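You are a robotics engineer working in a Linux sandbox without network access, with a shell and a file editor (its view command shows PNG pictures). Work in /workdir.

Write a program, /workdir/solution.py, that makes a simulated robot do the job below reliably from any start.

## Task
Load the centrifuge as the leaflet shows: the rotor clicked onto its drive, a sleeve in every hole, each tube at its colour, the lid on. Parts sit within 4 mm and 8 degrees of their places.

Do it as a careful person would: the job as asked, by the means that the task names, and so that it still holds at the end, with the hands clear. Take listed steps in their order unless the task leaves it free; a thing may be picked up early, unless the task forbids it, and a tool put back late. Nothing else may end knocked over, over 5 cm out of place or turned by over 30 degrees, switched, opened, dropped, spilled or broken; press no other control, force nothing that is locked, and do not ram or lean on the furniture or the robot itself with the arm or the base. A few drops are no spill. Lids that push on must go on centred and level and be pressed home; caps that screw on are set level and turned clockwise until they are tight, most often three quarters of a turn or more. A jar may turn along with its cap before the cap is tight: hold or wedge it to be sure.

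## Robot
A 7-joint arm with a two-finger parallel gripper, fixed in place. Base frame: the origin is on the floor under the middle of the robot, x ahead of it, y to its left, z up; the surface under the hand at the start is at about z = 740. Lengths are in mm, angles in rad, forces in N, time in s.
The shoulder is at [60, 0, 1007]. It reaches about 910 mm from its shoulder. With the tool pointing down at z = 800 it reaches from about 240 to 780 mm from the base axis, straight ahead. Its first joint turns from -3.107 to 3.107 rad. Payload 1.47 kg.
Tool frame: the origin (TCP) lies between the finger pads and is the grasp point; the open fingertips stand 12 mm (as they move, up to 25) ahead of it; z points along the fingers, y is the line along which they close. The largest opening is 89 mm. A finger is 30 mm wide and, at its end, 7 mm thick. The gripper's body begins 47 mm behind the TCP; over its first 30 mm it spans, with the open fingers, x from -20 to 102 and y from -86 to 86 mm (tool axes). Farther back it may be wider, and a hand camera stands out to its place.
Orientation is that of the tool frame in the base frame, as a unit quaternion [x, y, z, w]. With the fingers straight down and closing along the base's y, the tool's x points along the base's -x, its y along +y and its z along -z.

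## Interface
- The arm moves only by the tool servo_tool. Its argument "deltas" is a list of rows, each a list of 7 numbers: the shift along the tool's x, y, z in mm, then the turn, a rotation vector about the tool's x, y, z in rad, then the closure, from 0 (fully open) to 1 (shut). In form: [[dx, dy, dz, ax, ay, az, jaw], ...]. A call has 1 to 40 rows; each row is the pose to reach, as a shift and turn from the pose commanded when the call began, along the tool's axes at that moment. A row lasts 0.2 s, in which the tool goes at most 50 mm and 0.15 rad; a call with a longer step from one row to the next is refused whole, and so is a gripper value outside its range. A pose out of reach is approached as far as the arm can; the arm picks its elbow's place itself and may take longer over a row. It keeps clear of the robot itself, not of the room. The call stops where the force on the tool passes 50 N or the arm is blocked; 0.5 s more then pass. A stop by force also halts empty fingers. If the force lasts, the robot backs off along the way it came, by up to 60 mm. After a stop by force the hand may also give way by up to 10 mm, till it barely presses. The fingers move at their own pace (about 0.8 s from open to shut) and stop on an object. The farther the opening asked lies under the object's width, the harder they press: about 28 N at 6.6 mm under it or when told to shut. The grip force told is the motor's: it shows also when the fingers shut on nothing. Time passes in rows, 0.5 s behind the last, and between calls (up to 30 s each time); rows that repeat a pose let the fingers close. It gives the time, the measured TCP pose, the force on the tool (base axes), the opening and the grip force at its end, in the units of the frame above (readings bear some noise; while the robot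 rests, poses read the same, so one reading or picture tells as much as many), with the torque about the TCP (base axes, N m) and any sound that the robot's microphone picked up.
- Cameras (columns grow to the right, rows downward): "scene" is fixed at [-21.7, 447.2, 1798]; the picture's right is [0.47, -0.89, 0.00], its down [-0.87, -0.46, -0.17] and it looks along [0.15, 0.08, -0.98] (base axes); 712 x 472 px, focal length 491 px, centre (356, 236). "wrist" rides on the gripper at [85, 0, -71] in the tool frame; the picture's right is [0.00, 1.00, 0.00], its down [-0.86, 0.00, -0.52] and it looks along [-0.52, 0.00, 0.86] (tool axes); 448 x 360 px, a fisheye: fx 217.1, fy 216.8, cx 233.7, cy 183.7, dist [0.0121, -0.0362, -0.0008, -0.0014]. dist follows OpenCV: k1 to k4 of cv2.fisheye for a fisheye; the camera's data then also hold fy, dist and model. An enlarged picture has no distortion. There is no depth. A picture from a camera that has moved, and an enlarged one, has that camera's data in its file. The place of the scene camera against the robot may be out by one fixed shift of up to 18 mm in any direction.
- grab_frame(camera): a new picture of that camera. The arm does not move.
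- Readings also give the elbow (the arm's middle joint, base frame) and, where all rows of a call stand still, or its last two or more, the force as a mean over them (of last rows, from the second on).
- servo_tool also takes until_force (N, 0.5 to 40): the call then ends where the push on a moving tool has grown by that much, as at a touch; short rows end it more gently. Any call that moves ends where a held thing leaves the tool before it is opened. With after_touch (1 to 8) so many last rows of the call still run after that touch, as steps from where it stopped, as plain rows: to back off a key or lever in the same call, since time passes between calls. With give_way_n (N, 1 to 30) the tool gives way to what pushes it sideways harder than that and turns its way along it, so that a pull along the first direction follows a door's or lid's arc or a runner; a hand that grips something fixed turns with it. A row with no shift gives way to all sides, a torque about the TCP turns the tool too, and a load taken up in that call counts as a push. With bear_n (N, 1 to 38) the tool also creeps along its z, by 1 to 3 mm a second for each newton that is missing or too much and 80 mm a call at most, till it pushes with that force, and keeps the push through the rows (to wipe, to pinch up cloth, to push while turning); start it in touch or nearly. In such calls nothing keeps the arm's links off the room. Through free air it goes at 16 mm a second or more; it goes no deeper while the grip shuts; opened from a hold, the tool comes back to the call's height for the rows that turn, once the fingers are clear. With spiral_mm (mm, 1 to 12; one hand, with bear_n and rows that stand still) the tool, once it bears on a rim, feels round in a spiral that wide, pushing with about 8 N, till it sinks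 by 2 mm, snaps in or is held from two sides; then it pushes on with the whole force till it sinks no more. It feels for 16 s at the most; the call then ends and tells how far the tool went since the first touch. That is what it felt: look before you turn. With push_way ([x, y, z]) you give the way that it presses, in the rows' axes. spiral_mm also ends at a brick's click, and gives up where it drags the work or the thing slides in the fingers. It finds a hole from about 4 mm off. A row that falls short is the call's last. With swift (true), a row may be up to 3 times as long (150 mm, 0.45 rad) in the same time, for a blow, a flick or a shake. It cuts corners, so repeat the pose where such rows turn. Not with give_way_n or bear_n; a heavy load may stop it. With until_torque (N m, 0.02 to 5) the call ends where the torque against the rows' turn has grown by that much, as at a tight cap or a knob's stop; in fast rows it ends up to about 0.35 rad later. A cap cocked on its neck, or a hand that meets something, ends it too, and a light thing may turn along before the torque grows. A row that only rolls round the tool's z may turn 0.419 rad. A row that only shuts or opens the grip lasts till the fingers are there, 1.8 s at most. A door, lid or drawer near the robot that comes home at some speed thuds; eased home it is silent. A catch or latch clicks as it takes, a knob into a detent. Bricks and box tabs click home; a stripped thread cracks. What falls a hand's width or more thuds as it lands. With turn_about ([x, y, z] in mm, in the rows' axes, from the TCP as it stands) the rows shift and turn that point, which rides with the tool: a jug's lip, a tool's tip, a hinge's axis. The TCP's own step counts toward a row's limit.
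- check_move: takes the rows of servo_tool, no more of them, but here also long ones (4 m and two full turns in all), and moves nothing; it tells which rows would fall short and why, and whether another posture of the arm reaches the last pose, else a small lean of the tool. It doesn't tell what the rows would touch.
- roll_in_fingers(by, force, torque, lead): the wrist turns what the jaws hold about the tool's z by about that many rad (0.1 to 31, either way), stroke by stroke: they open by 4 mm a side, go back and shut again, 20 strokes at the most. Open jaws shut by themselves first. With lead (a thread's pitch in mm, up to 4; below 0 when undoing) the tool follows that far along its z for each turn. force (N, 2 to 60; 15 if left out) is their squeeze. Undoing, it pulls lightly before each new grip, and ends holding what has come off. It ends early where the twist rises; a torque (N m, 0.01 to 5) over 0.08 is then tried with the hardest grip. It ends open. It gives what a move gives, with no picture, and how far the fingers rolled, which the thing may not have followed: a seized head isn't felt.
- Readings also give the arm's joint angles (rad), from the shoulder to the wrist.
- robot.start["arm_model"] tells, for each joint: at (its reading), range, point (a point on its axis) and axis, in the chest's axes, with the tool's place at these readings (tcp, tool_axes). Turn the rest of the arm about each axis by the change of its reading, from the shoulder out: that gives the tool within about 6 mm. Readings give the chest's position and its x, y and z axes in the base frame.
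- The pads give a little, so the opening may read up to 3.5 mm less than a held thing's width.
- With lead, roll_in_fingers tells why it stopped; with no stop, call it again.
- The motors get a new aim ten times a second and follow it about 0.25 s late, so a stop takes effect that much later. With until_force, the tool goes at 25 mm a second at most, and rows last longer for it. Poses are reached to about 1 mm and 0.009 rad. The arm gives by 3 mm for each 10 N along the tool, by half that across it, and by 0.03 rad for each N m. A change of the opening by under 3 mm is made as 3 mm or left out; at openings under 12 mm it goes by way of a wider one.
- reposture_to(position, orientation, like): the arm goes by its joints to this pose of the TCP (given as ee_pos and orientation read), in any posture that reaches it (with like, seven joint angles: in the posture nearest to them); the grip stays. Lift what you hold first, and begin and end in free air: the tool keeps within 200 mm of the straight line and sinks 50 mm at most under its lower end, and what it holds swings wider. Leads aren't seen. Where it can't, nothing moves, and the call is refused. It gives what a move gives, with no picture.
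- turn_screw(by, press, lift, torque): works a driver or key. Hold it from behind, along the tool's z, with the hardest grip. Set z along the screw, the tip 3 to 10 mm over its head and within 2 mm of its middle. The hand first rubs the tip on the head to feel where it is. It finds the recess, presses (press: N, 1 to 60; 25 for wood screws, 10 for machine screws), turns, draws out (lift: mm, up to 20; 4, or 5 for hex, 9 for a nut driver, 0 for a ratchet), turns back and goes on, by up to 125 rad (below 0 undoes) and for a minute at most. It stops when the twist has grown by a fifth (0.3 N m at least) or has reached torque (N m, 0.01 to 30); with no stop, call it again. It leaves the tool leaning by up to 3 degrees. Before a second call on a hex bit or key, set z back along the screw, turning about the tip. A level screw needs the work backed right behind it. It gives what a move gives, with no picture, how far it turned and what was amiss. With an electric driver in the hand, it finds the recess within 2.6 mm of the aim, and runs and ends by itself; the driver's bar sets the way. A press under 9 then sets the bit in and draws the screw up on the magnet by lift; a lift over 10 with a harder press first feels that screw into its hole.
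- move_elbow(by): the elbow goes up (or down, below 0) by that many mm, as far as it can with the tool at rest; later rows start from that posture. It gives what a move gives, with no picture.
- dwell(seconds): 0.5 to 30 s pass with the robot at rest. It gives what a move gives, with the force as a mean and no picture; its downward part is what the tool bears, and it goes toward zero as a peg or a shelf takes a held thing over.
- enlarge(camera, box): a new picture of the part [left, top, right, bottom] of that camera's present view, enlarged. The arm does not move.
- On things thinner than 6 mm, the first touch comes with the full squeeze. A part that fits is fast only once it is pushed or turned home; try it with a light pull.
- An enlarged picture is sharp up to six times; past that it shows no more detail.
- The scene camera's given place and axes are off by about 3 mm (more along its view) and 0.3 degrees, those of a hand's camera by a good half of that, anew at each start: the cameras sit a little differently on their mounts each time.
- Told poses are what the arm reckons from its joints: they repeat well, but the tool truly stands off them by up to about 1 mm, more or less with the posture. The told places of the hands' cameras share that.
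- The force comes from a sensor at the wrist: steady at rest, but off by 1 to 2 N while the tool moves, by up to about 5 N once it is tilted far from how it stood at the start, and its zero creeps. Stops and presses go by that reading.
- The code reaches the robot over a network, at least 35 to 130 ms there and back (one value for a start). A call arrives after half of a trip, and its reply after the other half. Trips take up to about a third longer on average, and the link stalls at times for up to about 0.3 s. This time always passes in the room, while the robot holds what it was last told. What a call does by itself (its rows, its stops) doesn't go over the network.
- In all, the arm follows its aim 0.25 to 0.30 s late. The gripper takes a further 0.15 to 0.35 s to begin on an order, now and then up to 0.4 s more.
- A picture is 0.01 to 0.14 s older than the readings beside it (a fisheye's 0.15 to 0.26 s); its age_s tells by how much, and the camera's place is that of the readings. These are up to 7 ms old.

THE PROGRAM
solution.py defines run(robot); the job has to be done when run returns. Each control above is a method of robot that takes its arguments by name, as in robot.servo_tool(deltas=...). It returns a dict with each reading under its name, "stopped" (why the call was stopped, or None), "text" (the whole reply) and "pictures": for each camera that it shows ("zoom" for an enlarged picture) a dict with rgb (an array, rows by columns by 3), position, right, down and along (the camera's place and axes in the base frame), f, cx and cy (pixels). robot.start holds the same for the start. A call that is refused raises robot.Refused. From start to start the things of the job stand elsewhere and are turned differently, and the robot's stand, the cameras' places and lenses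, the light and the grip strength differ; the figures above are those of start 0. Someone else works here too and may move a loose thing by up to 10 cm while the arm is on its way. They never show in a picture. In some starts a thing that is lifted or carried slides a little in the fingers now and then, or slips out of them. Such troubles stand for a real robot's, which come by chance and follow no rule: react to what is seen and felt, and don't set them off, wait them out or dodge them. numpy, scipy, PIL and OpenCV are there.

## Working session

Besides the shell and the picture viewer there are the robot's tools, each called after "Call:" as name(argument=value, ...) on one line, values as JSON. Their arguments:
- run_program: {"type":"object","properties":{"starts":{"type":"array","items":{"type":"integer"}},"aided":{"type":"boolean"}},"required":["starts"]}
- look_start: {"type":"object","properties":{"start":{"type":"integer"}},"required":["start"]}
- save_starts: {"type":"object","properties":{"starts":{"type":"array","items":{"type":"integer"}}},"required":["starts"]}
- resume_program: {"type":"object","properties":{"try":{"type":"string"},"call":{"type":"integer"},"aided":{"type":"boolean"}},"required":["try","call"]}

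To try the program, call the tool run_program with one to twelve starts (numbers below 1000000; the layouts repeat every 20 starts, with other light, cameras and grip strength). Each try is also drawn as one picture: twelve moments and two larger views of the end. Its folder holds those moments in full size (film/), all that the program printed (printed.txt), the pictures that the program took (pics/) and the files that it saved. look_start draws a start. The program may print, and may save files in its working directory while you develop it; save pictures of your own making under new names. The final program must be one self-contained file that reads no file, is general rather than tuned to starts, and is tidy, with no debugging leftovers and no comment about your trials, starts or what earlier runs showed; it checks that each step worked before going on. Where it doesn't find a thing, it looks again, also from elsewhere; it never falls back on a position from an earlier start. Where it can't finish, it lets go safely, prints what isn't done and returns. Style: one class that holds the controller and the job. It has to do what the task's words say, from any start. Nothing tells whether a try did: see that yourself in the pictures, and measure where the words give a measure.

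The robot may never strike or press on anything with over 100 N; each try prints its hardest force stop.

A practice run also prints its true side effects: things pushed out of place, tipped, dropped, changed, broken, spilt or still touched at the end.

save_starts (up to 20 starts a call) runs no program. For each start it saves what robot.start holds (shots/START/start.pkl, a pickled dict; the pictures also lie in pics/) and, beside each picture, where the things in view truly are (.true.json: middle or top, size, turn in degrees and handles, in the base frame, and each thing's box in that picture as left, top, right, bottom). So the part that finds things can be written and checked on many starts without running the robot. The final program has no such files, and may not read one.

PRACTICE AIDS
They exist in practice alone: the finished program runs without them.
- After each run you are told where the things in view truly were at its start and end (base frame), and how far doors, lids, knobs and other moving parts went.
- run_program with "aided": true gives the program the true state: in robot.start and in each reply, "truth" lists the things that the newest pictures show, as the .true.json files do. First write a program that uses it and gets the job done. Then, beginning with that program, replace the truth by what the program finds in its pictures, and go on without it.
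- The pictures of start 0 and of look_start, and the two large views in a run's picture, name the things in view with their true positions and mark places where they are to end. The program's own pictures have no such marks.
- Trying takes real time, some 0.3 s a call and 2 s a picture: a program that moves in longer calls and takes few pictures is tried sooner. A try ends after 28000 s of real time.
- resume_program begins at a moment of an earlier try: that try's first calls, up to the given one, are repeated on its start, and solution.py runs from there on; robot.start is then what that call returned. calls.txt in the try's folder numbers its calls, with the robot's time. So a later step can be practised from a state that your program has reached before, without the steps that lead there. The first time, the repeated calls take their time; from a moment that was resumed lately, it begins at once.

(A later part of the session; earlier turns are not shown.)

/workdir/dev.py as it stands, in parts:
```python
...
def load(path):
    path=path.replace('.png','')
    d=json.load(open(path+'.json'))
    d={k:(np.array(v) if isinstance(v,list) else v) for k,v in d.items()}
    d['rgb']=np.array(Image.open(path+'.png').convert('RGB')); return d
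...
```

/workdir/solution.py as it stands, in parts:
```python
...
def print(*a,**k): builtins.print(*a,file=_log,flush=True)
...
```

```bash
cd /workdir; cat src/20_vision.py; cat base.py; cat vdev.py; cat dev.py; cat mont.py
```

```text
# ---------------------------------------------------------------- pictures

def project(view, points):
    d = points - view["position"]
    scale = view["f"] / np.maximum(d @ view["along"], 1.0)
    return np.stack([view["cx"] + scale * (d @ view["right"]),
                     view["cy"] + scale * (d @ view["down"])], -1)


def sample(image, pixels):
    grid = (pixels.reshape(-1, pixels.shape[-2], 2) - 0.5).astype(np.float32)
    values = cv2.remap(image, grid, None, cv2.INTER_LINEAR, borderMode=cv2.BORDER_REPLICATE)
    return values.reshape(pixels.shape[:-1] + image.shape[2:])


def develop(picture, hidden=()):
    """Add to a picture the maps that the finders use; hidden lists convex things in the way."""
    view = dict(picture)
    rgb = cv2.GaussianBlur(np.asarray(picture["rgb"], np.float32), (0, 0), 0.7)
    high, low = rgb.max(2), rgb.min(2)
    grey = (high - low < 0.22 * high) & (high > 70) & (high < 250)
    white = np.median(rgb[grey], axis=0) if grey.mean() > 0.03 else np.full(3, 140.0)
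    rgb = (rgb * white.mean() / white / 255).astype(np.float32)
    hue, saturation, value = cv2.split(cv2.cvtColor(rgb, cv2.COLOR_RGB2HSV))
    vivid = np.clip((saturation - 0.25) / 0.2, 0, 1) * np.clip((value - 0.08) / 0.08, 0, 1)
    for name, (middle, width) in HUES.items():
        view[name] = vivid * np.clip((width + 3 - np.abs((hue - middle + 180) % 360 - 180)) / 6, 0, 1)
    view.update(colour=rgb, bright=rgb.mean(2), dark=-rgb.mean(2), chroma=value * saturation,
                grey=white.mean() / 255)
    free = np.zeros(hue.shape, np.uint8)
    free[3:-3, 3:-3] = 1
    for corners in hidden:
        cv2.fillConvexPoly(free, cv2.convexHull(project(view, corners).astype(np.int32)), 0)
    view["free"] = free.astype(np.float32)
    return view


# An outline is (points, tangents, outward, seen), each for a batch of poses.

def arc(centre, u, v, radius, angles, outward=1.0, seen=True):
    cos, sin = np.cos(angles)[:, None], np.sin(angles)[:, None]
    u, v = u[..., None, :], v[..., None, :]
    points = centre[:, None] + radius * (cos * u + sin * v)
    if np.isscalar(outward):
        outward = outward * (cos * u + sin * v)
    return stroke(points, cos * v - sin * u, outward, seen)


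def circle(centre, axes, radius, count, outward=1.0, seen=True):
    angles = np.linspace(0, 2 * np.pi, count, endpoint=False)
    return arc(centre, axes[..., 0], axes[..., 1], radius, angles, outward, seen)


def stroke(points, tangents, outward, seen=True):
    return (points, np.broadcast_to(tangents, points.shape), np.broadcast_to(outward, points.shape),
            np.broadcast_to(seen, points.shape[:-1]))


def join(pieces):
    return tuple(np.concatenate(part, 1) for part in zip(*pieces))


def rod_outline(part, top, axis, eye):
    shape, sunk = SHAPES[part["kind"]], part["sunk"]
    length, head, body, foot = shape["length"], shape["head"], shape["body"], shape["foot"]
    depth, side = dot(eye - top, axis), across(eye - top, axis)
    distance, u = np.linalg.norm(side, axis=-1, keepdims=True), unit(side)
    v = np.cross(axis, u)
    half = np.linspace(-1.25, 1.25, 14)
    pieces = [arc(top + 0.4 * axis, u * np.sign(depth), v, head, half, -axis[:, None])]
    if "bore" in shape:
        pieces.append(circle(top, np.stack([u, v], -1), shape["bore"], 20, seen=depth < -0.15 * distance))
    lower = []
    if "band" in shape:
        lower += [arc(top + level * axis, u, v, radius, half, seen=level < length - sunk)
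                  for level, radius in ((shape["head_length"], head), (shape["band"], body))]
    end = top + (length - foot) * axis
    points, tangents, _, _ = arc(end, u * np.sign(length - depth), v, body - foot, half)
    sight = unit(points - eye)
    out = unit(np.cross(sight, tangents))
    out = out * np.sign(dot(out, axis[:, None]))
    lower.append(stroke(points + foot * out, tangents, out, not sunk))
    for radius, steps in ((body, np.linspace(shape["head_length"] + 4, length - max(sunk, 8.0), 12)),
                          (head, np.linspace(1.5, shape["head_length"] - 1.5, 4))):
        lean = np.minimum(radius / distance, 1.0)
        for sign in (-1, 1):
            out = (lean * u + sign * np.sqrt(1 - lean ** 2) * v)[:, None]
            lower.append(stroke(top[:, None] + steps[:, None] * axis[:, None] + radius * out, axis[:, None], out,
                                (steps <= length - sunk) & (steps[-1] > steps[0])))
    points, tangents, outward, seen = join(lower)
    level = dot(points - top[:, None], axis[:, None])
    for rim in (0.0, shape["head_length"]):                  # what the head hides
        share = (level - rim) / np.maximum(level - depth[:, None], 1e-6)
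        miss = np.linalg.norm(across(points + share * (eye - points) - top[:, None], axis[:, None]), axis=-1)
        seen = seen & ((miss > head + 0.2) | (share[..., 0] <= 1e-6) | (share[..., 0] >= 1))
    return join(pieces + [(points, tangents, outward, seen)])


def rotor_outline(top, axes):
    holes = [hole_frame(top, axes, index) for index in range(6)]
    return join([circle(middle, hole, radius, 20, outward) for middle, hole in holes
                 for radius, outward in zip(RING_RADII, (-1.0, 1.0))])


def lid_outline(top, axes, eye):
    """The knob's top, and the dome where the sight grazes it."""
    _, tangents, outward, _ = circle(top, axes, 1.0, 90)
    axis, (radii, depths) = axes[:, None, :, 2], LID_PROFILE.T
    slopes = (radii - dot((eye - top)[:, None], outward)) / (depths - dot((eye - top)[:, None], axis))
    widest = slopes.argmax(-1)[..., None]
    dome = top[:, None] + radii[widest] * outward + depths[widest] * axis
    knob = circle(top, axes, SHAPES["lid"]["head"], 36)
    in_front = dot(knob[2], unit(eye - top)[:, None])[..., 0] > 0.1
    return join([stroke(dome, tangents, outward), stroke(*knob[:3], ~in_front)])


def key_outline(top, axes):
    pieces = []
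    for along, other in ((0, 1), (1, 0)):
        steps = np.linspace(-0.8, 0.8, round(3 * KEY_HALF[along]))[:, None] * KEY_HALF[along]
        for sign in (-1, 1):
            tangent, out = axes[:, None, :, along], sign * axes[:, None, :, other]
            pieces.append(stroke(top[:, None] + steps * tangent + KEY_HALF[other] * out, tangent, out))
    return join(pieces)


def outline_of(part, eye, changes, basis):
    """A thing's outline after each of these changes: a shift and a turn about its top, along basis."""
    top = part["top"] + changes[:, :3] @ basis.T
    axes = turn(changes[:, 3:] @ basis.T) @ part["axes"]
    if part["kind"] in RODS:
        return rod_outline(part, top, axes[..., 2], eye)
    if part["kind"] == "bowl":
        return join([circle(top, axes, BOWL_OUTER, 90), circle(top, axes, BOWL_INNER, 90, outward=-1.0)])
    if part["kind"] == "lid":
        return lid_outline(top, axes, eye)
    return rotor_outline(top, axes) if part["kind"] == "rotor" else key_outline(top, axes)


def changed(part, change, basis):
    return dict(part, top=part["top"] + basis @ change[:3], axes=turn(basis @ change[3:]) @ part["axes"])


def flatten(view, outline):
    """An outline in the picture: pixels, outward normals and which of them can be seen."""
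    points, tangents, outward, seen = outline
    pixels = project(view, points)
    normals = unit(project(view, points + 0.1 * tangents) - pixels)[..., ::-1] * [1, -1]
    normals = normals * np.sign(dot(project(view, points + 0.1 * outward) - pixels, normals))
    return pixels, normals, seen & (sample(view["free"], pixels) > 0.99)


def contrast(inside, outside, image):
    """A one-channel map is higher inside a thing; a colour picture only differs there."""
    return inside - outside if image.ndim == 2 else np.linalg.norm(inside - outside, axis=-1) / 1.5


def search(view, part, changes, blur, basis=np.eye(3)):
    """The thing after that one of these changes which lays its outline on the most edges."""
    image = cv2.GaussianBlur(view[SHAPES[part["kind"]]["channel"]], (0, 0), blur)
    pixels, normals, seen = flatten(view, outline_of(part, view["position"], changes, basis))
    step = contrast(sample(image, pixels - blur * normals), sample(image, pixels + blur * normals), image)
    merit = (np.tanh(step / 0.08) * seen).sum(1) / (seen.sum(1) + 0.2 * seen.shape[1])
    return changed(part, changes[merit.argmax()], basis)


def fit(view, part, spread, reach=5.0, basis=np.eye(3), start=None):
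    """Lay a thing's outline on the edges within reach (pixels), held to its pose by spread.

    The result's "support" is the share of the outline in view that lies on an edge.
    """
    image, spread = view[SHAPES[part["kind"]]["channel"]], np.maximum(spread, 1e-4)
    change, nudge = np.zeros(6), np.array([1e-2] * 3 + [1e-4] * 3)
    if start is not None:
        change = np.r_[(start["top"] - part["top"]) @ basis, turn_vector(start["axes"] @ part["axes"].T) @ basis]
    for reach in np.maximum(reach * 0.65 ** np.arange(6), 2.0):
        nearby = np.vstack([change, change + np.diag(nudge)])
        pixels, normals, seen = flatten(view, outline_of(part, view["position"], nearby, basis))
        slope = dot(pixels[1:] - pixels[0], normals[0])[..., 0].T / nudge
        offsets = np.arange(-reach - 1, reach + 1.01, 0.25)
        profile = sample(image, pixels[0, :, None] + offsets[:, None] * normals[0, :, None])
        step, offsets = contrast(profile[:, :-6], profile[:, 6:], image), offsets[3:-3]
        peaks = np.zeros(step.shape, bool)
        peaks[:, 1:-1] = (step[:, 1:-1] >= step[:, :-2]) & (step[:, 1:-1] > step[:, 2:])
        merit = peaks * np.tanh(step / 0.05) * np.exp(-0.5 * (offsets / reach) ** 2)
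        best = np.clip(merit.argmax(1), 1, len(offsets) - 2)
        before, peak, after = (step[np.arange(len(best)), best + k] for k in (-1, 0, 1))
        shift = offsets[best] + 0.125 * np.clip((after - before) / (2 * peak - before - after + 1e-9), -1, 1)
        found = seen[0] & (merit.max(1) > 0) & (peak > 0.012) & (np.abs(slope[:, :3]).max(1) < 50)
        move = np.zeros(6)
        for _ in range(5):
            weight = found * np.tanh(np.abs(peak) / 0.04) / (1 + ((shift - slope @ move) / (0.35 * reach)) ** 2)
            move = np.linalg.solve(slope.T @ (weight[:, None] * slope) + np.diag(spread ** -2),
                                   slope.T @ (weight * shift) - change / spread ** 2)
        change = change + move
    scale = view["f"] / np.linalg.norm(part["top"] - view["position"])
    on_edge = found & (np.abs(shift - slope @ move) < max(0.9, 0.4 * scale))
    return dict(changed(part, change, basis), support=on_edge.sum() / max(seen[0].sum(), 0.22 * len(found)))


def paint(view, channel, points):
    """A map's values at those of the points that are in view; None if they are too few."""
    pixels = project(view, points)[None]
    free = sample(view["free"], pixels)[0] > 0.99
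    return sample(view[channel], pixels)[0][free] if free.mean() > 0.3 else None


def face_points(part, radii):
    rings = np.vstack([radius * heading(np.linspace(0, 2 * np.pi, 12, endpoint=False)) for radius in radii])
    return part["top"] + rings @ part["axes"].T


def has_its_top(view, part):
    """A sleeve's top is a dull dark ring round a darker bore; a tube's has its colour."""
    if part["kind"] != "sleeve":
        cap = paint(view, part["kind"], face_points(part, (2.0, 4.5, 6.5)))
        return cap is not None and cap.mean() > 0.7
    ring = paint(view, "colour", face_points(part, (10.0, 11.0)))
    bore = paint(view, "bright", face_points(part, (2.0, 5.0)))
    if ring is None or bore is None:
        return False
    level = np.median(ring.mean(1))
    return (np.percentile(ring.mean(1), 85) < 0.85 * view["grey"] and np.median(bore) < 0.72 * level
            and np.median(np.ptp(ring, axis=1)) < 0.03 + 0.25 * level)


def footprint(view, pitch):
    """A level grid over the part of the table that the picture shows."""
    rows, columns = view["free"].shape
    corners = lattice([-view["cx"], columns - view["cx"]], [-view["cy"], rows - view["cy"]]) / view["f"]
    rays = view["along"] + corners @ np.array([view["right"], view["down"]])
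    rays = rays[:, :2] / np.maximum(-rays[:, 2:], 0.3)
    ends = view["position"][:2] + np.vstack([rays * (view["position"][2] - z) for z in (TABLE, BOWL_TOP)])
    middle = np.median(ends, axis=0)
    low, high = np.maximum(ends.min(0), middle - 350 * pitch), np.minimum(ends.max(0), middle + 350 * pitch)
    xs, ys = (np.arange(a, b, pitch) for a, b in zip(low, high))
    return lattice(xs, ys, [0.0]).reshape(len(xs), len(ys), 3)


def from_above(view, channel, grid, z):
    """A map as seen straight from above at one height, and where it is in view."""
    pixels = project(view, grid + z * UP)
    return sample(view[channel], pixels), sample(view["free"], pixels)


def roundness(view, channel, grid, z, radius):
    """For each place, the share of a circle round it on which the map rises inward."""
    plane, free = from_above(view, channel, grid, z)
    pitch = grid[1, 0, 0] - grid[0, 0, 0]
    slopes = np.gradient(cv2.GaussianBlur(plane, (0, 0), 0.8))
    size = np.hypot(*slopes) + 0.012
    reach = np.arange(-int(radius / pitch) - 3, int(radius / pitch) + 4)
    offsets = np.meshgrid(reach, reach, indexing="ij")
    distance = np.hypot(*offsets) + 1e-6
    ring = np.exp(-0.5 * ((distance - radius / pitch) / 0.8) ** 2)
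    return sum(cv2.filter2D(slope * free / size, -1, -ring * offset / distance / ring.sum(),
                            borderType=cv2.BORDER_CONSTANT) for slope, offset in zip(slopes, offsets))


def peaks_of(score, grid, least, count):
    tops = np.argwhere((score >= cv2.dilate(score, np.ones((11, 11), np.uint8))) & (score > least))
    return [grid[i, j] for i, j in sorted(tops, key=lambda ij: -score[ij[0], ij[1]])[:count]]


def find_round(view, kind):
    """The bowl, or the rotor or lid where it stands on the table; None if it is not in the picture."""
    shape, grid = SHAPES[kind], footprint(view, 2.0)
    if kind == "bowl":
        score = (roundness(view, "dark", grid, BOWL_TOP, BOWL_INNER)
                 + roundness(view, "bright", grid, BOWL_TOP, BOWL_OUTER)) / 2
    else:
        score = roundness(view, "dark", grid, shape["rest"], shape["head"])
    found = []
    for place in peaks_of(score, grid, 0.18, 25):
        part = thing(kind, place + shape["rest"] * UP)
        spins = span(np.pi / 6, 0.04) if kind == "rotor" else [0]
        part = search(view, part, lattice(span(4, 2), span(4, 2), [0], [0], [0], spins), 1.5)
        found.append(fit(view, part, [4, 4, 2, 0, 0, 0.05 * (kind == "rotor")], 4.0))
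    best = max(found, key=lambda part: part["support"], default=None)
    return best if best is not None and best["support"] > 0.6 else None


def find_standing(view, kinds):
    """Sleeves and tubes that stand upright, on the table or in the rack."""
    grid, found = footprint(view, 1.0), []
    for kind in kinds:
        shape = SHAPES[kind]
        if kind == "sleeve":
            score = (roundness(view, "dark", grid, shape["rest"], shape["bore"])
                     + roundness(view, "dark", grid, shape["rest"], shape["head"])) / 2
        else:
            plane, free = from_above(view, kind, grid, shape["rest"])
            score = roundness(view, kind, grid, shape["rest"], shape["head"]) * cv2.blur(plane * free, (11, 11))
        for place in peaks_of(score.astype(np.float32), grid, 0.2, 14):
            part = thing(kind, place + shape["rest"] * UP, sunk=RACK_DEPTH)
            part = search(view, part, lattice(span(3, 1), span(3, 1), [0], [0], [0], [0]), 1.2)
            part = fit(view, part, [3, 3, 1.5 if kind == "sleeve" else 0.5, 0, 0, 0], 4.0)
            if part["support"] > 0.45 and has_its_top(view, part):
                found.append(part)
    return distinct(found)


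def distinct(parts):
    """Of sightings of one thing, the best."""
    kept = []
    for part in sorted(parts, key=lambda part: -part["support"]):
        if all(apart(middle_of(part), middle_of(other)) > 14.0 for other in kept):
            kept.append(part)
    return kept


def middle_of(part):
    return part["top"] + part["axes"][:, 2] * SHAPES[part["kind"]]["length"] / 2


def with_bar_along_x(view, rotor):
    """The white bar on the knob shows how the rotor's slot lies."""
    options = [dict(rotor, axes=rotor["axes"] @ turn(Z * index * np.pi / 3)) for index in range(3)]
    steps = np.array([-8.0, -6.5, -5.0, 5.0, 6.5, 8.0])[:, None]
    return max(options, key=lambda option: sample(
        view["bright"], project(view, option["top"] + steps * option["axes"][:, 0])[None]).mean())


def ring_colours(view, rotor):
    """Each hole's colour; opposite holes share one."""
    votes = np.zeros((3, len(COLOURS)))
    for index in range(6):
        ring = face_points(thing("rotor", *hole_frame(rotor["top"], rotor["axes"], index)), [np.mean(RING_RADII)])
        votes[index % 3] += [sample(view[name], project(view, ring)[None]).mean() for name in COLOURS]
    return [COLOURS[votes[index % 3].argmax()] for index in range(6)]


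import numpy as np, cv2, pickle, time
from scipy.spatial.transform import Rotation as Rot
UP=np.array([0,0,1.])
def unit(v):
    v=np.asarray(v,float); return v/np.linalg.norm(v)
def frame(z,x):
    z=unit(z); x=np.asarray(x,float); x=unit(x-z*(x@z)); return np.column_stack([x,np.cross(z,x),z])
def hdir(a): return np.array([np.cos(a),np.sin(a),0.])
def rotv(v): return Rot.from_rotvec(v).as_matrix()
class Arm:
    def __init__(s,robot):
        s.r=robot; s.jaw=0.; s.take(robot.start); s.log=[]
    def take(s,rep):
        s.rep=rep
        s.p=np.array(rep['ee_pos'],float); s.R=Rot.from_quat(rep['orientation']).as_matrix()
        return rep
    def rows(s,p,R,step=45,turn=0.13,jaw=None,hold=0):
        jaw=s.jaw if jaw is None else jaw
        d=s.R.T@(np.asarray(p)-s.p); a=Rot.from_matrix(s.R.T@R).as_rotvec()
        n=max(1,int(np.ceil(max(np.linalg.norm(d)/step,np.linalg.norm(a)/turn))))
        return [[*(d*k/n),*(a*k/n),jaw] for k in list(range(1,n+1))+[n]*hold]
    def go(s,p,R=None,step=45,turn=0.13,jaw=None,hold=0,**kw):
        R=s.R if R is None else R
        if jaw is not None: s.jaw=jaw
        rows=s.rows(p,R,step,turn,hold=hold)
        rep=s.take(s.r.servo_tool(deltas=[[float(x) for x in r] for r in rows],**kw))
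        e=s.p-p
        print('go',np.round(p,1),'err',np.round(e,1),np.round(Rot.from_matrix(R.T@s.R).as_rotvec(),3),'F',rep['ft_force'],'w',rep['grip_width'],(rep['stopped'] or '')[:50],'t',rep['t'])
        return rep
    def width(s,w,n=5):
        s.jaw=float(np.clip(1-w/89,0,1))
        rep=s.take(s.r.servo_tool(deltas=[[0,0,0,0,0,0,s.jaw]]*n))
        print('width',w,rep['grip_width'],rep['gripper_force'],rep['ft_force'])
        return rep
    def zoom(s,box,cam='wrist'):
        rep=s.r.enlarge(camera=cam,box=[int(b) for b in box]); return rep['pictures']['zoom']
    def grab(s,cam='wrist'):
        rep=s.r.grab_frame(camera=cam); s.last=rep; return rep['pictures'][cam]
CAM=np.array([85,0,-71.]); ALONG=unit([-0.5175,0,0.8557])
def truth(rep,name):
    return [t for t in rep['truth'] if t['name']==name]
class Kin:
    def __init__(s,start):
        m=start['arm_model']; s.q0=np.array(m['at']); s.lim=np.array(m['range'])
        o=np.array(start['chest position']); A=np.array(start['chest axes']).T
        s.pt=np.array(m['point'])@A.T+o; s.ax=np.array([unit(a) for a in np.array(m['axis'])@A.T])
        s.tcp=A@np.array(m['tcp'])+o; s.R0=Rot.from_matrix(A@np.array(m['tool_axes']).T).as_matrix()
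    def fk(s,q):
        R=np.eye(3);t=np.zeros(3);P=[];A=[]
        for i in range(7):
            P.append(R@s.pt[i]+t);A.append(R@s.ax[i])
            Ri=cv2.Rodrigues(s.ax[i]*(q[i]-s.q0[i]))[0]
            t=t+R@(s.pt[i]-Ri@s.pt[i]);R=R@Ri
        return R@s.tcp+t,R@s.R0,np.array(P),np.array(A)
    def ik(s,p,R):
        az=np.arctan2(p[1],p[0]-60); q7=(az-np.arctan2(R[1,0],R[0,0])+np.pi)%(2*np.pi)-np.pi
        q=np.array([az,0.1,0,1.6,0,1.4,q7])
        for it in range(40):
            pc,Rc,P,A=s.fk(q)
            e=np.r_[(p-pc)/300,cv2.Rodrigues(R@Rc.T)[0].ravel()]
            J=np.vstack([np.cross(A,pc-P).T/300,A.T]); J[:,2]=0
            if np.linalg.norm(e)<1e-4: break
            d=J.T@np.linalg.solve(J@J.T+1e-3*np.eye(6),e); q=q+d*min(1,0.4/np.abs(d).max())
        q[6]=(q[6]+np.pi)%(2*np.pi)-np.pi
        return q,np.linalg.norm(e)
def repost(a,p,R):
    q,e=a.kin.ik(np.asarray(p,float),R)
    t=a.rep['t']
    rep=a.take(a.r.reposture_to(position=[float(x) for x in p],orientation=[float(x) for x in Rot.from_matrix(R).as_quat()],like=[float(x) for x in q]))
    print('repost',np.round(p,1),'err',np.round(a.p-p,1),np.round(Rot.from_matrix(R.T@a.R).as_rotvec(),3),'dt',round(rep['t']-t,1),np.round(q,2),rep['joint angles'],rep['stopped'])
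def tell(a,*names):
    a.grab('scene')
    for t in a.last['truth']:
        if any(n in t['name'] for n in names): print('   T',t['name'],t['centre'],t['yaw'],t['tilt'],t['foot_top_z'])
def short(rep): print('   >>',' | '.join(l[:150] for l in rep['text'].split('\n') if not l.startswith(('chest','elbow','joint','orient','t:','ee_','ft_','grip','stopped in row'))))
import sys,io,builtins
_log=open('log.txt','w')
def print(*a,**k): builtins.print(*a,file=_log,flush=True)
import sys; sys.path.insert(0,'/workdir')
from dev import load,mont
import glob,pickle,json
exec(open('/workdir/src/10_head.py').read()+open('/workdir/src/20_vision.py').read())
np.set_printoptions(suppress=True,precision=2,linewidth=200)
def show(view,outline,s=2,ok=None,im=None):
    if im is None: im=cv2.resize(view['rgb'],None,fx=s,fy=s,interpolation=cv2.INTER_CUBIC)
    px,n,seen=flatten(view,outline)
    for i,(u,k) in enumerate(zip(px[0],seen[0])):
        if k: cv2.circle(im,(int(u[0]*s),int(u[1]*s)),1,(0,255,0) if ok is None or ok[i] else (255,0,255),-1)
    return im
import numpy as np, cv2, json, pickle, glob
from PIL import Image
from scipy.optimize import least_squares
from scipy.spatial.transform import Rotation as Rot
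from mont import mont
def load(path):
    path=path.replace('.png','')
    d=json.load(open(path+'.json'))
    d={k:(np.array(v) if isinstance(v,list) else v) for k,v in d.items()}
    d['rgb']=np.array(Image.open(path+'.png').convert('RGB')); return d
def proj(c,P):
    P=np.asarray(P,float)-c['position']
    x,y,z=P@c['right'],P@c['down'],P@c['along']
    return np.stack([c['cx']+c['f']*x/z,c['cy']+c['f']*y/z],-1)
def ray(c,uv):
    uv=np.asarray(uv,float)
    return c['along']+((uv[...,0]-c['cx'])/c['f'])[...,None]*c['right']+((uv[...,1]-c['cy'])/c['f'])[...,None]*c['down']
def onplane(c,uv,p0,n=(0,0,1.)):
    n=np.asarray(n,float); p0=np.array([0,0,p0],float) if np.isscalar(p0) else np.asarray(p0,float)
    d=ray(c,uv); t=((p0-c['position'])@n)/(d@n); return c['position']+t[...,None]*d
def circ(c,n,r,k=90):
    n=np.asarray(n,float);n=n/np.linalg.norm(n); a=np.cross(n,[1,0.1,0.01]);a/=np.linalg.norm(a);b=np.cross(n,a)
    t=np.linspace(0,2*np.pi,k,endpoint=False)[:,None]; return np.asarray(c)+r*(np.cos(t)*a+np.sin(t)*b)
def draw(c,curves,s=2):
    im=cv2.resize(c['rgb'],None,fx=s,fy=s,interpolation=cv2.INTER_CUBIC)
    for P in curves:
        for u in (proj(c,P)+0.0)*s-0.5:
            if np.all(np.abs(u)<5000): im[int(round(u[1]))%im.shape[0],int(round(u[0]))%im.shape[1]]=(0,255,0)
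    return im
import sys
from PIL import Image, ImageDraw
def mont(files,out,cols=2,scale=1.0,labels=None):
    ims=[Image.open(f).convert('RGB') if isinstance(f,str) else Image.fromarray(f) for f in files]
    ims=[im.resize((int(im.width*scale),int(im.height*scale)),Image.LANCZOS) for im in ims]
    W=max(i.width for i in ims);H=max(i.height for i in ims)
    M=Image.new('RGB',(W*cols,H*((len(ims)+cols-1)//cols)))
    for j,im in enumerate(ims):
        lab=labels[j] if labels else (files[j].split('/')[-1] if isinstance(files[j],str) else str(j))
        ImageDraw.Draw(im).text((3,3),lab,fill=(255,0,255))
        M.paste(im,((j%cols)*W,(j//cols)*H))
    M.save(out)
if __name__=='__main__':
    mont(sys.argv[4:],sys.argv[1],int(sys.argv[2]),float(sys.argv[3]))
```

```bash
cd /workdir; cat solution.py; ls runs/*/pics | head -120; ls tmp; python3 -c "
import pickle
s=pickle.load(open('shots/0/start.pkl','rb'))
print(s.keys()); print(s['arm_model']); print(s['text'])
print({k:(v if k!='rgb' else v.shape) for k,v in s['pictures']['wrist'].items()})
"; python3 -c "
import json
for t in json.load(open('/workdir/shots/0/pics/000_scene.true.json')): print(t)
" | cut -c1-330
```

```text
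import numpy as np, cv2, pickle, time
from scipy.spatial.transform import Rotation as Rot
UP=np.array([0,0,1.])
def unit(v):
    v=np.asarray(v,float); return v/np.linalg.norm(v)
def frame(z,x):
    z=unit(z); x=np.asarray(x,float); x=unit(x-z*(x@z)); return np.column_stack([x,np.cross(z,x),z])
def hdir(a): return np.array([np.cos(a),np.sin(a),0.])
def rotv(v): return Rot.from_rotvec(v).as_matrix()
class Arm:
    def __init__(s,robot):
        s.r=robot; s.jaw=0.; s.take(robot.start); s.log=[]
    def take(s,rep):
        s.rep=rep
        s.p=np.array(rep['ee_pos'],float); s.R=Rot.from_quat(rep['orientation']).as_matrix()
        return rep
    def rows(s,p,R,step=45,turn=0.13,jaw=None,hold=0):
        jaw=s.jaw if jaw is None else jaw
        d=s.R.T@(np.asarray(p)-s.p); a=Rot.from_matrix(s.R.T@R).as_rotvec()
        n=max(1,int(np.ceil(max(np.linalg.norm(d)/step,np.linalg.norm(a)/turn))))
        return [[*(d*k/n),*(a*k/n),jaw] for k in list(range(1,n+1))+[n]*hold]
    def go(s,p,R=None,step=45,turn=0.13,jaw=None,hold=0,**kw):
        R=s.R if R is None else R
        if jaw is not None: s.jaw=jaw
        rows=s.rows(p,R,step,turn,hold=hold)
        rep=s.take(s.r.servo_tool(deltas=[[float(x) for x in r] for r in rows],**kw))
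        e=s.p-p
        print('go',np.round(p,1),'err',np.round(e,1),np.round(Rot.from_matrix(R.T@s.R).as_rotvec(),3),'F',rep['ft_force'],'w',rep['grip_width'],(rep['stopped'] or '')[:50],'t',rep['t'])
        return rep
    def width(s,w,n=5):
        s.jaw=float(np.clip(1-w/89,0,1))
        rep=s.take(s.r.servo_tool(deltas=[[0,0,0,0,0,0,s.jaw]]*n))
        print('width',w,rep['grip_width'],rep['gripper_force'],rep['ft_force'])
        return rep
    def zoom(s,box,cam='wrist'):
        rep=s.r.enlarge(camera=cam,box=[int(b) for b in box]); return rep['pictures']['zoom']
    def grab(s,cam='wrist'):
        rep=s.r.grab_frame(camera=cam); s.last=rep; return rep['pictures'][cam]
CAM=np.array([85,0,-71.]); ALONG=unit([-0.5175,0,0.8557])
def truth(rep,name):
    return [t for t in rep['truth'] if t['name']==name]
class Kin:
    def __init__(s,start):
        m=start['arm_model']; s.q0=np.array(m['at']); s.lim=np.array(m['range'])
        o=np.array(start['chest position']); A=np.array(start['chest axes']).T
        s.pt=np.array(m['point'])@A.T+o; s.ax=np.array([unit(a) for a in np.array(m['axis'])@A.T])
        s.tcp=A@np.array(m['tcp'])+o; s.R0=Rot.from_matrix(A@np.array(m['tool_axes']).T).as_matrix()
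    def fk(s,q):
        R=np.eye(3);t=np.zeros(3);P=[];A=[]
        for i in range(7):
            P.append(R@s.pt[i]+t);A.append(R@s.ax[i])
            Ri=cv2.Rodrigues(s.ax[i]*(q[i]-s.q0[i]))[0]
            t=t+R@(s.pt[i]-Ri@s.pt[i]);R=R@Ri
        return R@s.tcp+t,R@s.R0,np.array(P),np.array(A)
    def ik(s,p,R):
        az=np.arctan2(p[1],p[0]-60); q7=(az-np.arctan2(R[1,0],R[0,0])+np.pi)%(2*np.pi)-np.pi
        q=np.array([az,0.1,0,1.6,0,1.4,q7])
        for it in range(40):
            pc,Rc,P,A=s.fk(q)
            e=np.r_[(p-pc)/300,cv2.Rodrigues(R@Rc.T)[0].ravel()]
            J=np.vstack([np.cross(A,pc-P).T/300,A.T]); J[:,2]=0
            if np.linalg.norm(e)<1e-4: break
            d=J.T@np.linalg.solve(J@J.T+1e-3*np.eye(6),e); q=q+d*min(1,0.4/np.abs(d).max())
        q[6]=(q[6]+np.pi)%(2*np.pi)-np.pi
        return q,np.linalg.norm(e)
def repost(a,p,R):
    q,e=a.kin.ik(np.asarray(p,float),R)
    t=a.rep['t']
    rep=a.take(a.r.reposture_to(position=[float(x) for x in p],orientation=[float(x) for x in Rot.from_matrix(R).as_quat()],like=[float(x) for x in q]))
    print('repost',np.round(p,1),'err',np.round(a.p-p,1),np.round(Rot.from_matrix(R.T@a.R).as_rotvec(),3),'dt',round(rep['t']-t,1),np.round(q,2),rep['joint angles'],rep['stopped'])
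def tell(a,*names):
    a.grab('scene')
    for t in a.last['truth']:
        if any(n in t['name'] for n in names): print('   T',t['name'],t['centre'],t['yaw'],t['tilt'],t['foot_top_z'])
def short(rep): print('   >>',' | '.join(l[:150] for l in rep['text'].split('\n') if not l.startswith(('chest','elbow','joint','orient','t:','ee_','ft_','grip','stopped in row'))))
import sys,io,builtins
_log=open('log.txt','w')
def print(*a,**k): builtins.print(*a,file=_log,flush=True)
def run(robot):
    a=Arm(robot); a.kin=Kin(pickle.load(open('/workdir/shots/13/start.pkl','rb'))) if 'arm_model' not in robot.start else Kin(robot.start)
    print(list(robot.start))
    bowl=np.array([445,75,0.]); a.jaw=0.5
    a.grab('wrist'); lid=np.array(truth(a.last,'centrifuge lid')[0]['centre']); lid[2]=814; print(lid)
    az=np.arctan2(291,515)
    R=frame(-UP,hdir(az))@rotv([0,0.6,0]); print(R[:,2])
    p=lid-UP*12-R[:,2]*25
    a.width(45,3)
    repost(a,p+UP*150,R); a.go(p-R[:,2]*50,R,hold=1); a.zoom([114,64,354,304]); tell(a,'lid')
    lid=np.array(truth(a.last,'centrifuge lid')[0]['centre']); lid[2]=814; p=lid-UP*12-R[:,2]*25
    a.go(p-R[:,2]*50,R,hold=1); tell(a,'lid')
    a.go(p,R,step=15,until_force=4); a.width(0,3); a.zoom([114,64,354,304])
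    a.go(p+UP*160,R,hold=3); short(a.rep); a.zoom([114,64,354,304]); tell(a,'lid'); a.grab()
    d=np.r_[bowl[:2]-lid[:2],0]
    a.go(p+d+UP*160,R,hold=1); a.zoom([114,64,354,304])
    a.go(p+d+UP*125,R,hold=1); a.zoom([114,64,354,304]); tell(a,'lid')
    a.go(p+d+UP*95,R,step=3,until_force=4); short(a.rep); tell(a,'lid')
    a.go(a.p-UP*15,R,step=2,until_force=15); short(a.rep); tell(a,'lid')
    a.width(45,3); a.go(a.p-R[:,2]*50,R,hold=1); a.zoom([114,64,354,304]); tell(a,'lid')
    R=frame(-UP,hdir(0))@rotv([0,-0.4,0])
    repost(a,bowl+[150,0,960],R); a.zoom([134,84,334,284])
runs/002_start17/pics:
000_scene.json
000_scene.png
000_wrist.json
000_wrist.png
001_zoom.json
001_zoom.png
002_zoom.json
002_zoom.png
003_zoom.json
003_zoom.png
004_zoom.json
004_zoom.png
005_zoom.json
005_zoom.png
006_zoom.json
006_zoom.png
007_zoom.json
007_zoom.png
008_zoom.json
008_zoom.png
009_zoom.json
009_zoom.png
010_zoom.json
010_zoom.png

runs/003_start13/pics:
000_scene.json
000_scene.png
000_wrist.json
000_wrist.png
002_zoom.json
002_zoom.png
003_wrist.json
003_wrist.png
005_zoom.json
005_zoom.png
008_zoom.json
008_zoom.png
010_zoom.json
010_zoom.png
014_zoom.json
014_zoom.png
016_zoom.json
016_zoom.png
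020_zoom.json
020_zoom.png
021_zoom.json
021_zoom.png
023_zoom.json
023_zoom.png
024_zoom.json
024_zoom.png
027_zoom.json
027_zoom.png
028_zoom.json
028_zoom.png
030_zoom.json
030_zoom.png
033_zoom.json
033_zoom.png
035_zoom.json
035_zoom.png

runs/004_start13/pics:
000_scene.json
000_scene.png
000_wrist.json
000_wrist.png
007_wrist.json
007_wrist.png
008_zoom.json
008_zoom.png
012_wrist.json
012_wrist.png
013_zoom.json
013_zoom.png
018_scene.json
018_scene.png
020_scene.json
020_scene.png
022_scene.json
022_scene.png
024_scene.json
024_scene.png
026_scene.json
026_scene.png
028_scene.json
028_scene.png
031_wrist.json
031_wrist.png
032_zoom.json
032_zoom.png
033_scene.json
033_scene.png

runs/005_start13/pics:
022_scene.json
022_scene.png
024_scene.json
024_scene.png
026_scene.json
026_scene.png
028_scene.json
028_scene.png
031_wrist.json
031_wrist.png
032_zoom.json
032_zoom.png
033_scene.json
033_scene.png

runs/006_start13/pics:
035_wrist.json
035_wrist.png
040_zoom.json
040_zoom.png
045_zoom.json
045_zoom.png
048_zoom.json
a.png
b.png
fit1.py
fit2.py
fit3.py
fit4.py
fit5.py
fit6.py
m0.png
m1.png
m2.png
m3.png
dict_keys(['stopped', 'text', 't', 'ee_pos', 'orientation', 'ft_force', 'wrist_torque', 'grip_width', 'gripper_force', 'joint angles', 'elbow', 'chest position', 'chest axes', 'pictures', 'arm_model'])
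{'at': [0.75992, -0.04957, 0.00105, 1.79734, 0.0, 1.39173, -2.3808], 'range': [[-3.05433, 3.05433], [-2.02458, 2.05949], [-3.05433, 3.05433], [-0.05236, 3.15905], [-3.05433, 3.05433], [-1.65806, 3.10669], [-3.05433, 3.05433]], 'point': [[60.0, 0.0, 0.0], [60.0, 0.0, 0.0], [49.5, -10.0, 292.6], [87.4, 26.2, 295.2], [341.5, 268.1, 311.2], [341.5, 268.1, 311.2], [396.7, 320.6, 214.4]], 'axis': [[0.0, 0.0, 1.0], [-0.6889, 0.7249, 0.0], [-0.0359, -0.0341, 0.9988], [-0.6896, 0.7242, -0.0001], [0.7129, 0.6788, -0.1761], [-0.6896, 0.7242, 0.0], [0.0015, 0.0014, -1.0]], 'slides': [False, False, False, False, False, False, False], 'tcp': [396.9, 320.8, 64.6], 'tool_axes': [[-1.0, -0.0001, -0.0015], [-0.0001, 1.0, 0.0014], [0.0015, 0.0014, -1.0]]}
t: 0.0
ee_pos: [396.7, 320.8, 1071.7]
orientation: [0.0, 1.0, 0.001, 0.001]
ft_force: [0.0, 0.0, 0.0]
wrist_torque: [0.0, 0.0, 0.0]
grip_width: 88.8
gripper_force: 0.1
joint angles: [0.759, -0.049, 0.002, 1.798, 0.0, 1.391, -2.381]
elbow: [87.0, 26.0, 1302.0]
chest position: [-0.2, 0.1, 1007.1]
chest axes: [[1.0, 0.0, 0.0], [0.0, 1.0, 0.0], [0.0, 0.0, 1.0]]
{'position': array([ 311.2,  320.3, 1142.7]), 'right': array([-1.0e-04,  1.0e+00,  1.1e-03]), 'down': array([ 8.557e-01, -5.000e-04,  5.175e-01]), 'along': array([ 0.5175,  0.0009, -0.8557]), 'f': 217.1, 'cx': 233.7, 'cy': 183.7, 'fy': 216.8, 'dist': array([ 0.0121, -0.0362, -0.0008, -0.0014]), 'model': 'fisheye', 'age_s': 0.24, 'rgb': (360, 448, 3)}
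time_s
things
```

View /workdir/start0/pics/000_scene.png

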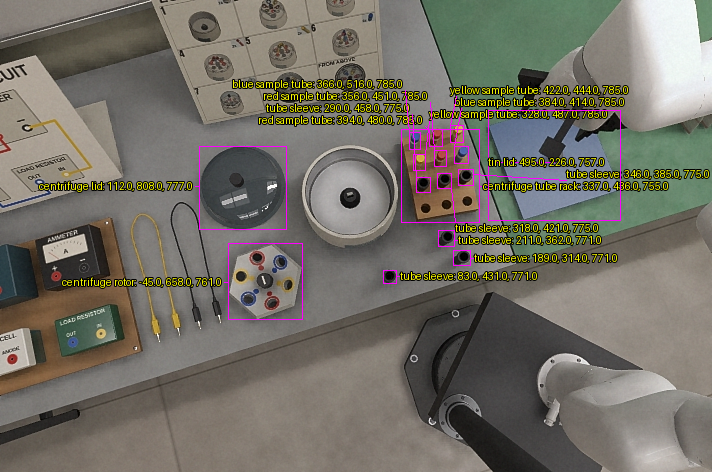

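```bash
cd /workdir; python3 -c "
import json,pickle,numpy as np
d=json.load(open('/workdir/shots/0/pics/000_scene.true.json'))
for t in d['things'][:4]: print(t)
for s in range(20):
    d=json.load(open(f'/workdir/shots/{s}/pics/000_scene.true.json'))['things']
    st=pickle.load(open(f'shots/{s}/start.pkl','rb'))
    g=lambda n:[np.round(t['centre'][:2]).astype(int).tolist() for t in d if n in t['name']]
    c=st['pictures']['scene']; ax=c['position']+c['along']*(740-c['position'][2])/c['along'][2]
    print(s,'ee',np.round(st['ee_pos']).astype(int),'axis',np.round(ax[:2]),'lid',g('centrifuge lid'),'rotor',g('rotor'),'rack',g('rack'),'sl',g('sleeve'))
print(set(t['name'] for t in d))
"; ls runs/00[6-9]_start13/pics | grep zoom | grep png | tr '\n' ' '; cat runs/009_start13/log.txt | head -40
```

```text
{'name': 'tube sleeve', 'centre': [83.0, 431.0, 771.0], 'size': [26.0, 26.0, 62.0], 'yaw': 155.0, 'tilt': 0, 'foot_top_z': [740.0, 802.0], 'box': [383, 270, 396, 283]}
{'name': 'red sample tube', 'centre': [394.0, 480.0, 785.0], 'size': [18.0, 18.0, 82.0], 'yaw': -52.0, 'tilt': 0, 'foot_top_z': [744.0, 826.0], 'box': [429, 129, 442, 146]}
{'name': 'tube sleeve', 'centre': [211.0, 362.0, 771.0], 'size': [26.0, 26.0, 62.0], 'yaw': 30.0, 'tilt': 0, 'foot_top_z': [740.0, 802.0], 'box': [438, 230, 454, 246]}
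{'name': 'yellow sample tube', 'centre': [328.0, 487.0, 785.0], 'size': [18.0, 18.0, 82.0], 'yaw': -52.0, 'tilt': 0, 'foot_top_z': [744.0, 826.0], 'box': [413, 154, 425, 170]}
0 ee [ 397  321 1072] axis [144. 535.] lid [[112, 808]] rotor [[-45, 658]] rack [[337, 436]] sl [[83, 431], [211, 362], [189, 314], [290, 458], [318, 421], [346, 385]]
1 ee [ -30  507 1077] axis [306. 477.] lid [[212, 765]] rotor [[52, 608]] rack [] sl [[179, 389], [259, 351], [388, 255], [406, 415], [439, 382], [471, 350]]
2 ee [ 424  237 1022] axis [307. 531.] lid [[269, 799]] rotor [[106, 660]] rack [[503, 473]] sl [[287, 402], [399, 362], [404, 276], [454, 489], [486, 456], [460, 328]]
3 ee [ 427  320 1049] axis [295. 438.] lid [[216, 767]] rotor [[60, 613]] rack [[446, 403]] sl [[273, 309], [364, 280], [383, 204], [396, 420], [428, 387], [460, 354]]
4 ee [ 377  378 1096] axis [185. 584.] lid [[127, 799]] rotor [[-15, 650]] rack [[363, 461]] sl [[86, 436], [226, 342], [353, 376], [312, 472], [348, 443], [383, 414]]
5 ee [ 331  135 1062] axis [319. 508.] lid [[260, 797]] rotor [[96, 653]] rack [] sl [[237, 420], [418, 394], [317, 345], [424, 461], [455, 426], [485, 391]]
6 ee [ 456  -34 1099] axis [442.  61.] lid [[629, 289]] rotor [[392, 299]] rack [[491, -139]] sl [[300, 104], [355, -63], [416, -180], [470, -91], [467, -137], [464, -183]]
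7 ee [ 405  348 1059] axis [346. 461.] lid [[235, 726]] rotor [[79, 578]] rack [[499, 402]] sl [[233, 378], [385, 317], [298, 297], [452, 423], [480, 387], [509, 351]]
8 ee [ 170  504 1070] axis [221. 505.] lid [[8, 664]] rotor [[5, 420]] rack [[416, 537]] sl [[403, 400], [419, 465], [460, 402], [371, 511], [417, 513], [515, 523]]
9 ee [ 411  304 1052] axis [466. 160.] lid [[540, 403]] rotor [[328, 383]] rack [] sl [[255, 25], [302, 105], [273, -57], [416, 12], [418, -34], [419, -80]]
10 ee [ 140  507 1097] axis [397. 468.] lid [[250, 658]] rotor [[112, 498]] rack [] sl [[212, 331], [470, 284], [432, 230], [477, 350], [506, 315], [536, 280]]
11 ee [ 391   24 1091] axis [502. 213.] lid [[610, 452]] rotor [[396, 447]] rack [[504, 22]] sl [[327, 208], [336, 68], [343, -47], [483, 70], [480, 24], [478, -22]]
12 ee [ 464 -128 1091] axis [586. 280.] lid [[694, 490]] rotor [[479, 486]] rack [[618, 81]] sl [[453, 217], [437, 119], [490, 57], [592, 126], [594, 80], [597, 34]]
13 ee [ 374  117 1084] axis [475.  87.] lid [[575, 291]] rotor [[352, 294]] rack [[463, -145]] sl [[304, -34], [391, -143], [259, -97], [439, -98], [439, -144], [438, -190]]
14 ee [ 375  113 1073] axis [526. 205.] lid [[699, 476]] rotor [[488, 490]] rack [[604, 62]] sl [[429, 127], [532, 54], [422, 72], [575, 105], [580, 59], [585, 14]]
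15 ee [ 469  255 1110] axis [343. 456.] lid [[240, 786]] rotor [[77, 626]] rack [[462, 424]] sl [[233, 352], [368, 279], [352, 229], [411, 431], [449, 404], [486, 377]]
16 ee [  61  442 1037] axis [305. 457.] lid [[233, 693]] rotor [[69, 553]] rack [] sl [[247, 293], [406, 303], [383, 239], [405, 370], [439, 338], [499, 264]]
17 ee [  64 -371 1109] axis [ 474. -315.] lid [[674, -180]] rotor [[512, -46]] rack [[299, -386]] sl [[246, -209], [190, -289], [138, -363], [314, -336], [282, -369], [218, -450]]
18 ee [  -5  418 1051] axis [349. 485.] lid [[285, 768]] rotor [[142, 589]] rack [] sl [[274, 387], [337, 341], [387, 271], [457, 439], [488, 406], [520, 373]]
19 ee [ 441  -82 1077] axis [490. 180.] lid [[599, 430]] rotor [[370, 434]] rack [[519, 21]] sl [[414, 68], [346, 2], [390, -61], [495, 67], [495, 21], [494, -25]]
{'tube sleeve', 'centrifuge lid', 'blue sample tube', 'yellow sample tube', 'red sample tube', 'centrifuge rotor', 'tin lid', 'centrifuge tube rack'}
040_zoom.png 045_zoom.png 048_zoom.png 051_zoom.png 054_zoom.png 062_zoom.png 067_zoom.png 070_zoom.png 073_zoom.png 076_zoom.png 081_zoom.png 086_zoom.png 090_zoom.png 092_zoom.png 096_zoom.png 102_zoom.png 106_zoom.png 110_zoom.png 113_zoom.png 116_zoom.png 121_zoom.png 125_zoom.png 128_zoom.png 131_zoom.png 133_zoom.png 140_zoom.png 127_zoom.png 131_zoom.png 133_zoom.png 137_zoom.png 139_zoom.png 147_zoom.png 150_zoom.png 151_zoom.png 127_zoom.png 133_zoom.png 136_zoom.png 140_zoom.png 142_zoom.png 150_zoom.png 153_zoom.png ['stopped', 'text', 't', 'ee_pos', 'orientation', 'ft_force', 'wrist_torque', 'grip_width', 'gripper_force', 'joint angles', 'elbow', 'chest position', 'chest axes', 'truth', 'pictures', 'arm_model']
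[575. 291. 814.]
[ 0.49159231  0.27777352 -0.82533561]
width 45 44.9 0.1 [-1.3, 1.8, 0.1]
repost [562.7 284.1 972.6] err [ 0.3  0.  -0.3] [ 0.003 -0.001 -0.001] dt 1.0 [ 0.51  0.04  0.    2.24  0.    0.26 -0.  ] [0.328, 0.045, 0.185, 2.236, -0.012, 0.264, 0.003] None
go [538.1 270.2 863.9] err [-0.2  0.5  0.4] [-0.003 -0.002  0.004] F [-1.0, 1.8, 0.1] w 44.9  t 122.2
   T centrifuge lid [545.0, 294.0, 777.0] -89.0 0 [740.0, 814.0]
go [508.1 273.2 863.9] err [ 0.3 -1.   0.1] [ 0.003  0.005 -0.002] F [-0.9, 1.5, 0.1] w 44.9  t 123.5
   T centrifuge lid [545.0, 294.0, 777.0] -89.0 0 [740.0, 814.0]
go [532.7 287.1 822.6] err [ 0.2  0.1 -0.1] [ 0.003 -0.001 -0.001] F [-1.4, 1.9, 0.4] w 44.9  t 126.3
width 0 25.7 27.8 [-1.5, 1.8, 0.8]
go [532.7 287.1 982.6] err [-0.4  0.9 -0.1] [ 0.001 -0.002 -0.002] F [-1.4, 1.9, -1.3] w 25.7  t 130.4
   >> mean force: [-1.54, 1.62, -0.96] | wrist_torque: [-0.25, -0.15, -0.19]
   T centrifuge lid [544.0, 295.0, 937.0] -89.0 0 [900.0, 974.0]
go [432.7  68.1 982.6] err [-1.2  0.5  0.3] [-0.004  0.002  0.005] F [-1.2, 1.9, -1.0] w 25.7  t 132.9
go [432.7  68.1 947.6] err [-0.1 -0.9 -0.4] [-0.002 -0.005 -0.005] F [-1.4, 2.0, -1.1] w 25.7  t 134.1
   T centrifuge lid [445.0, 75.0, 902.0] -89.0 0 [864.0, 939.0]
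go [432.7  68.1 917.6] err [-0.   0.1 12.4] [-0.002  0.    -0.003] F [-1.7, 1.0, -1.2] w 25.7 stopped in row 8: the force on the tool changed by t 136.7
   >> wrist_torque: [-0.29, -0.11, -0.19]
   T centrifuge lid [445.0, 76.0, 885.0] -89.0 0 [847.0, 922.0]
go [432.7  68.2 915. ] err [ 0.2 -0.5 12.4] [-0.001  0.013 -0.003] F [-1.6, 1.9, -1.2] w 25.7 stopped in row 8: the force on the tool changed by t 138.9
   >> wrist_torque: [-0.24, -0.19, -0.21]
   T centrifuge lid [446.0, 76.0, 882.0] -89.0 0 [845.0, 919.0]
width 45 45.2 0.0 [-1.3, 1.7, 0.2]
go [407.8  54.6 968.9] err [ 0.3 -0.1 -0.9] [-0.006  0.003  0.002] F [-1.4, 2.0, 0.2] w 45.2  t 142.2
   T centrifuge lid [445.0, 76.0, 882.0] -89.0 0 [845.0, 919.0]
repost [595.  75. 960.] err [0.2 0.3 0. ] [-0.002 -0.001 -0.002] dt 3.1 [0.12 0.63 0.   1.16 0.05 1.76 0.12] [0.129, 0.628, -0.017, 1.155, 0.052, 1.756, 0.11] None
```

```bash
cd /workdir; python3 mont.py tmp/m0.png 4 0.75 runs/002_start17/pics/000_wrist.png runs/003_start13/pics/003_wrist.png runs/003_start13/pics/00[258]_zoom.png runs/003_start13/pics/01[046]_zoom.png runs/003_start13/pics/02[0134]_zoom.png; python3 mont.py tmp/m1.png 4 0.75 runs/006_start13/pics/0{40,45,48,51,54,62,67,70,73,76,81,86}_zoom.png
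```

```text
Traceback (most recent call last):
  File "/workdir/mont.py", line 14, in <module>
    mont(sys.argv[4:],sys.argv[1],int(sys.argv[2]),float(sys.argv[3]))
    ~~~~^^^^^^^^^^^^^^^^^^^^^^^^^^^^^^^^^^^^^^^^^^^^^^^^^^^^^^^^^^^^^^
  File "/workdir/mont.py", line 4, in mont
    ims=[Image.open(f).convert('RGB') if isinstance(f,str) else Image.fromarray(f) for f in files]
         ~~~~~~~~~~^^^
FileNotFoundError: [Errno 2] No such file or directory: 'runs/006_start13/pics/062_zoom.png'
```

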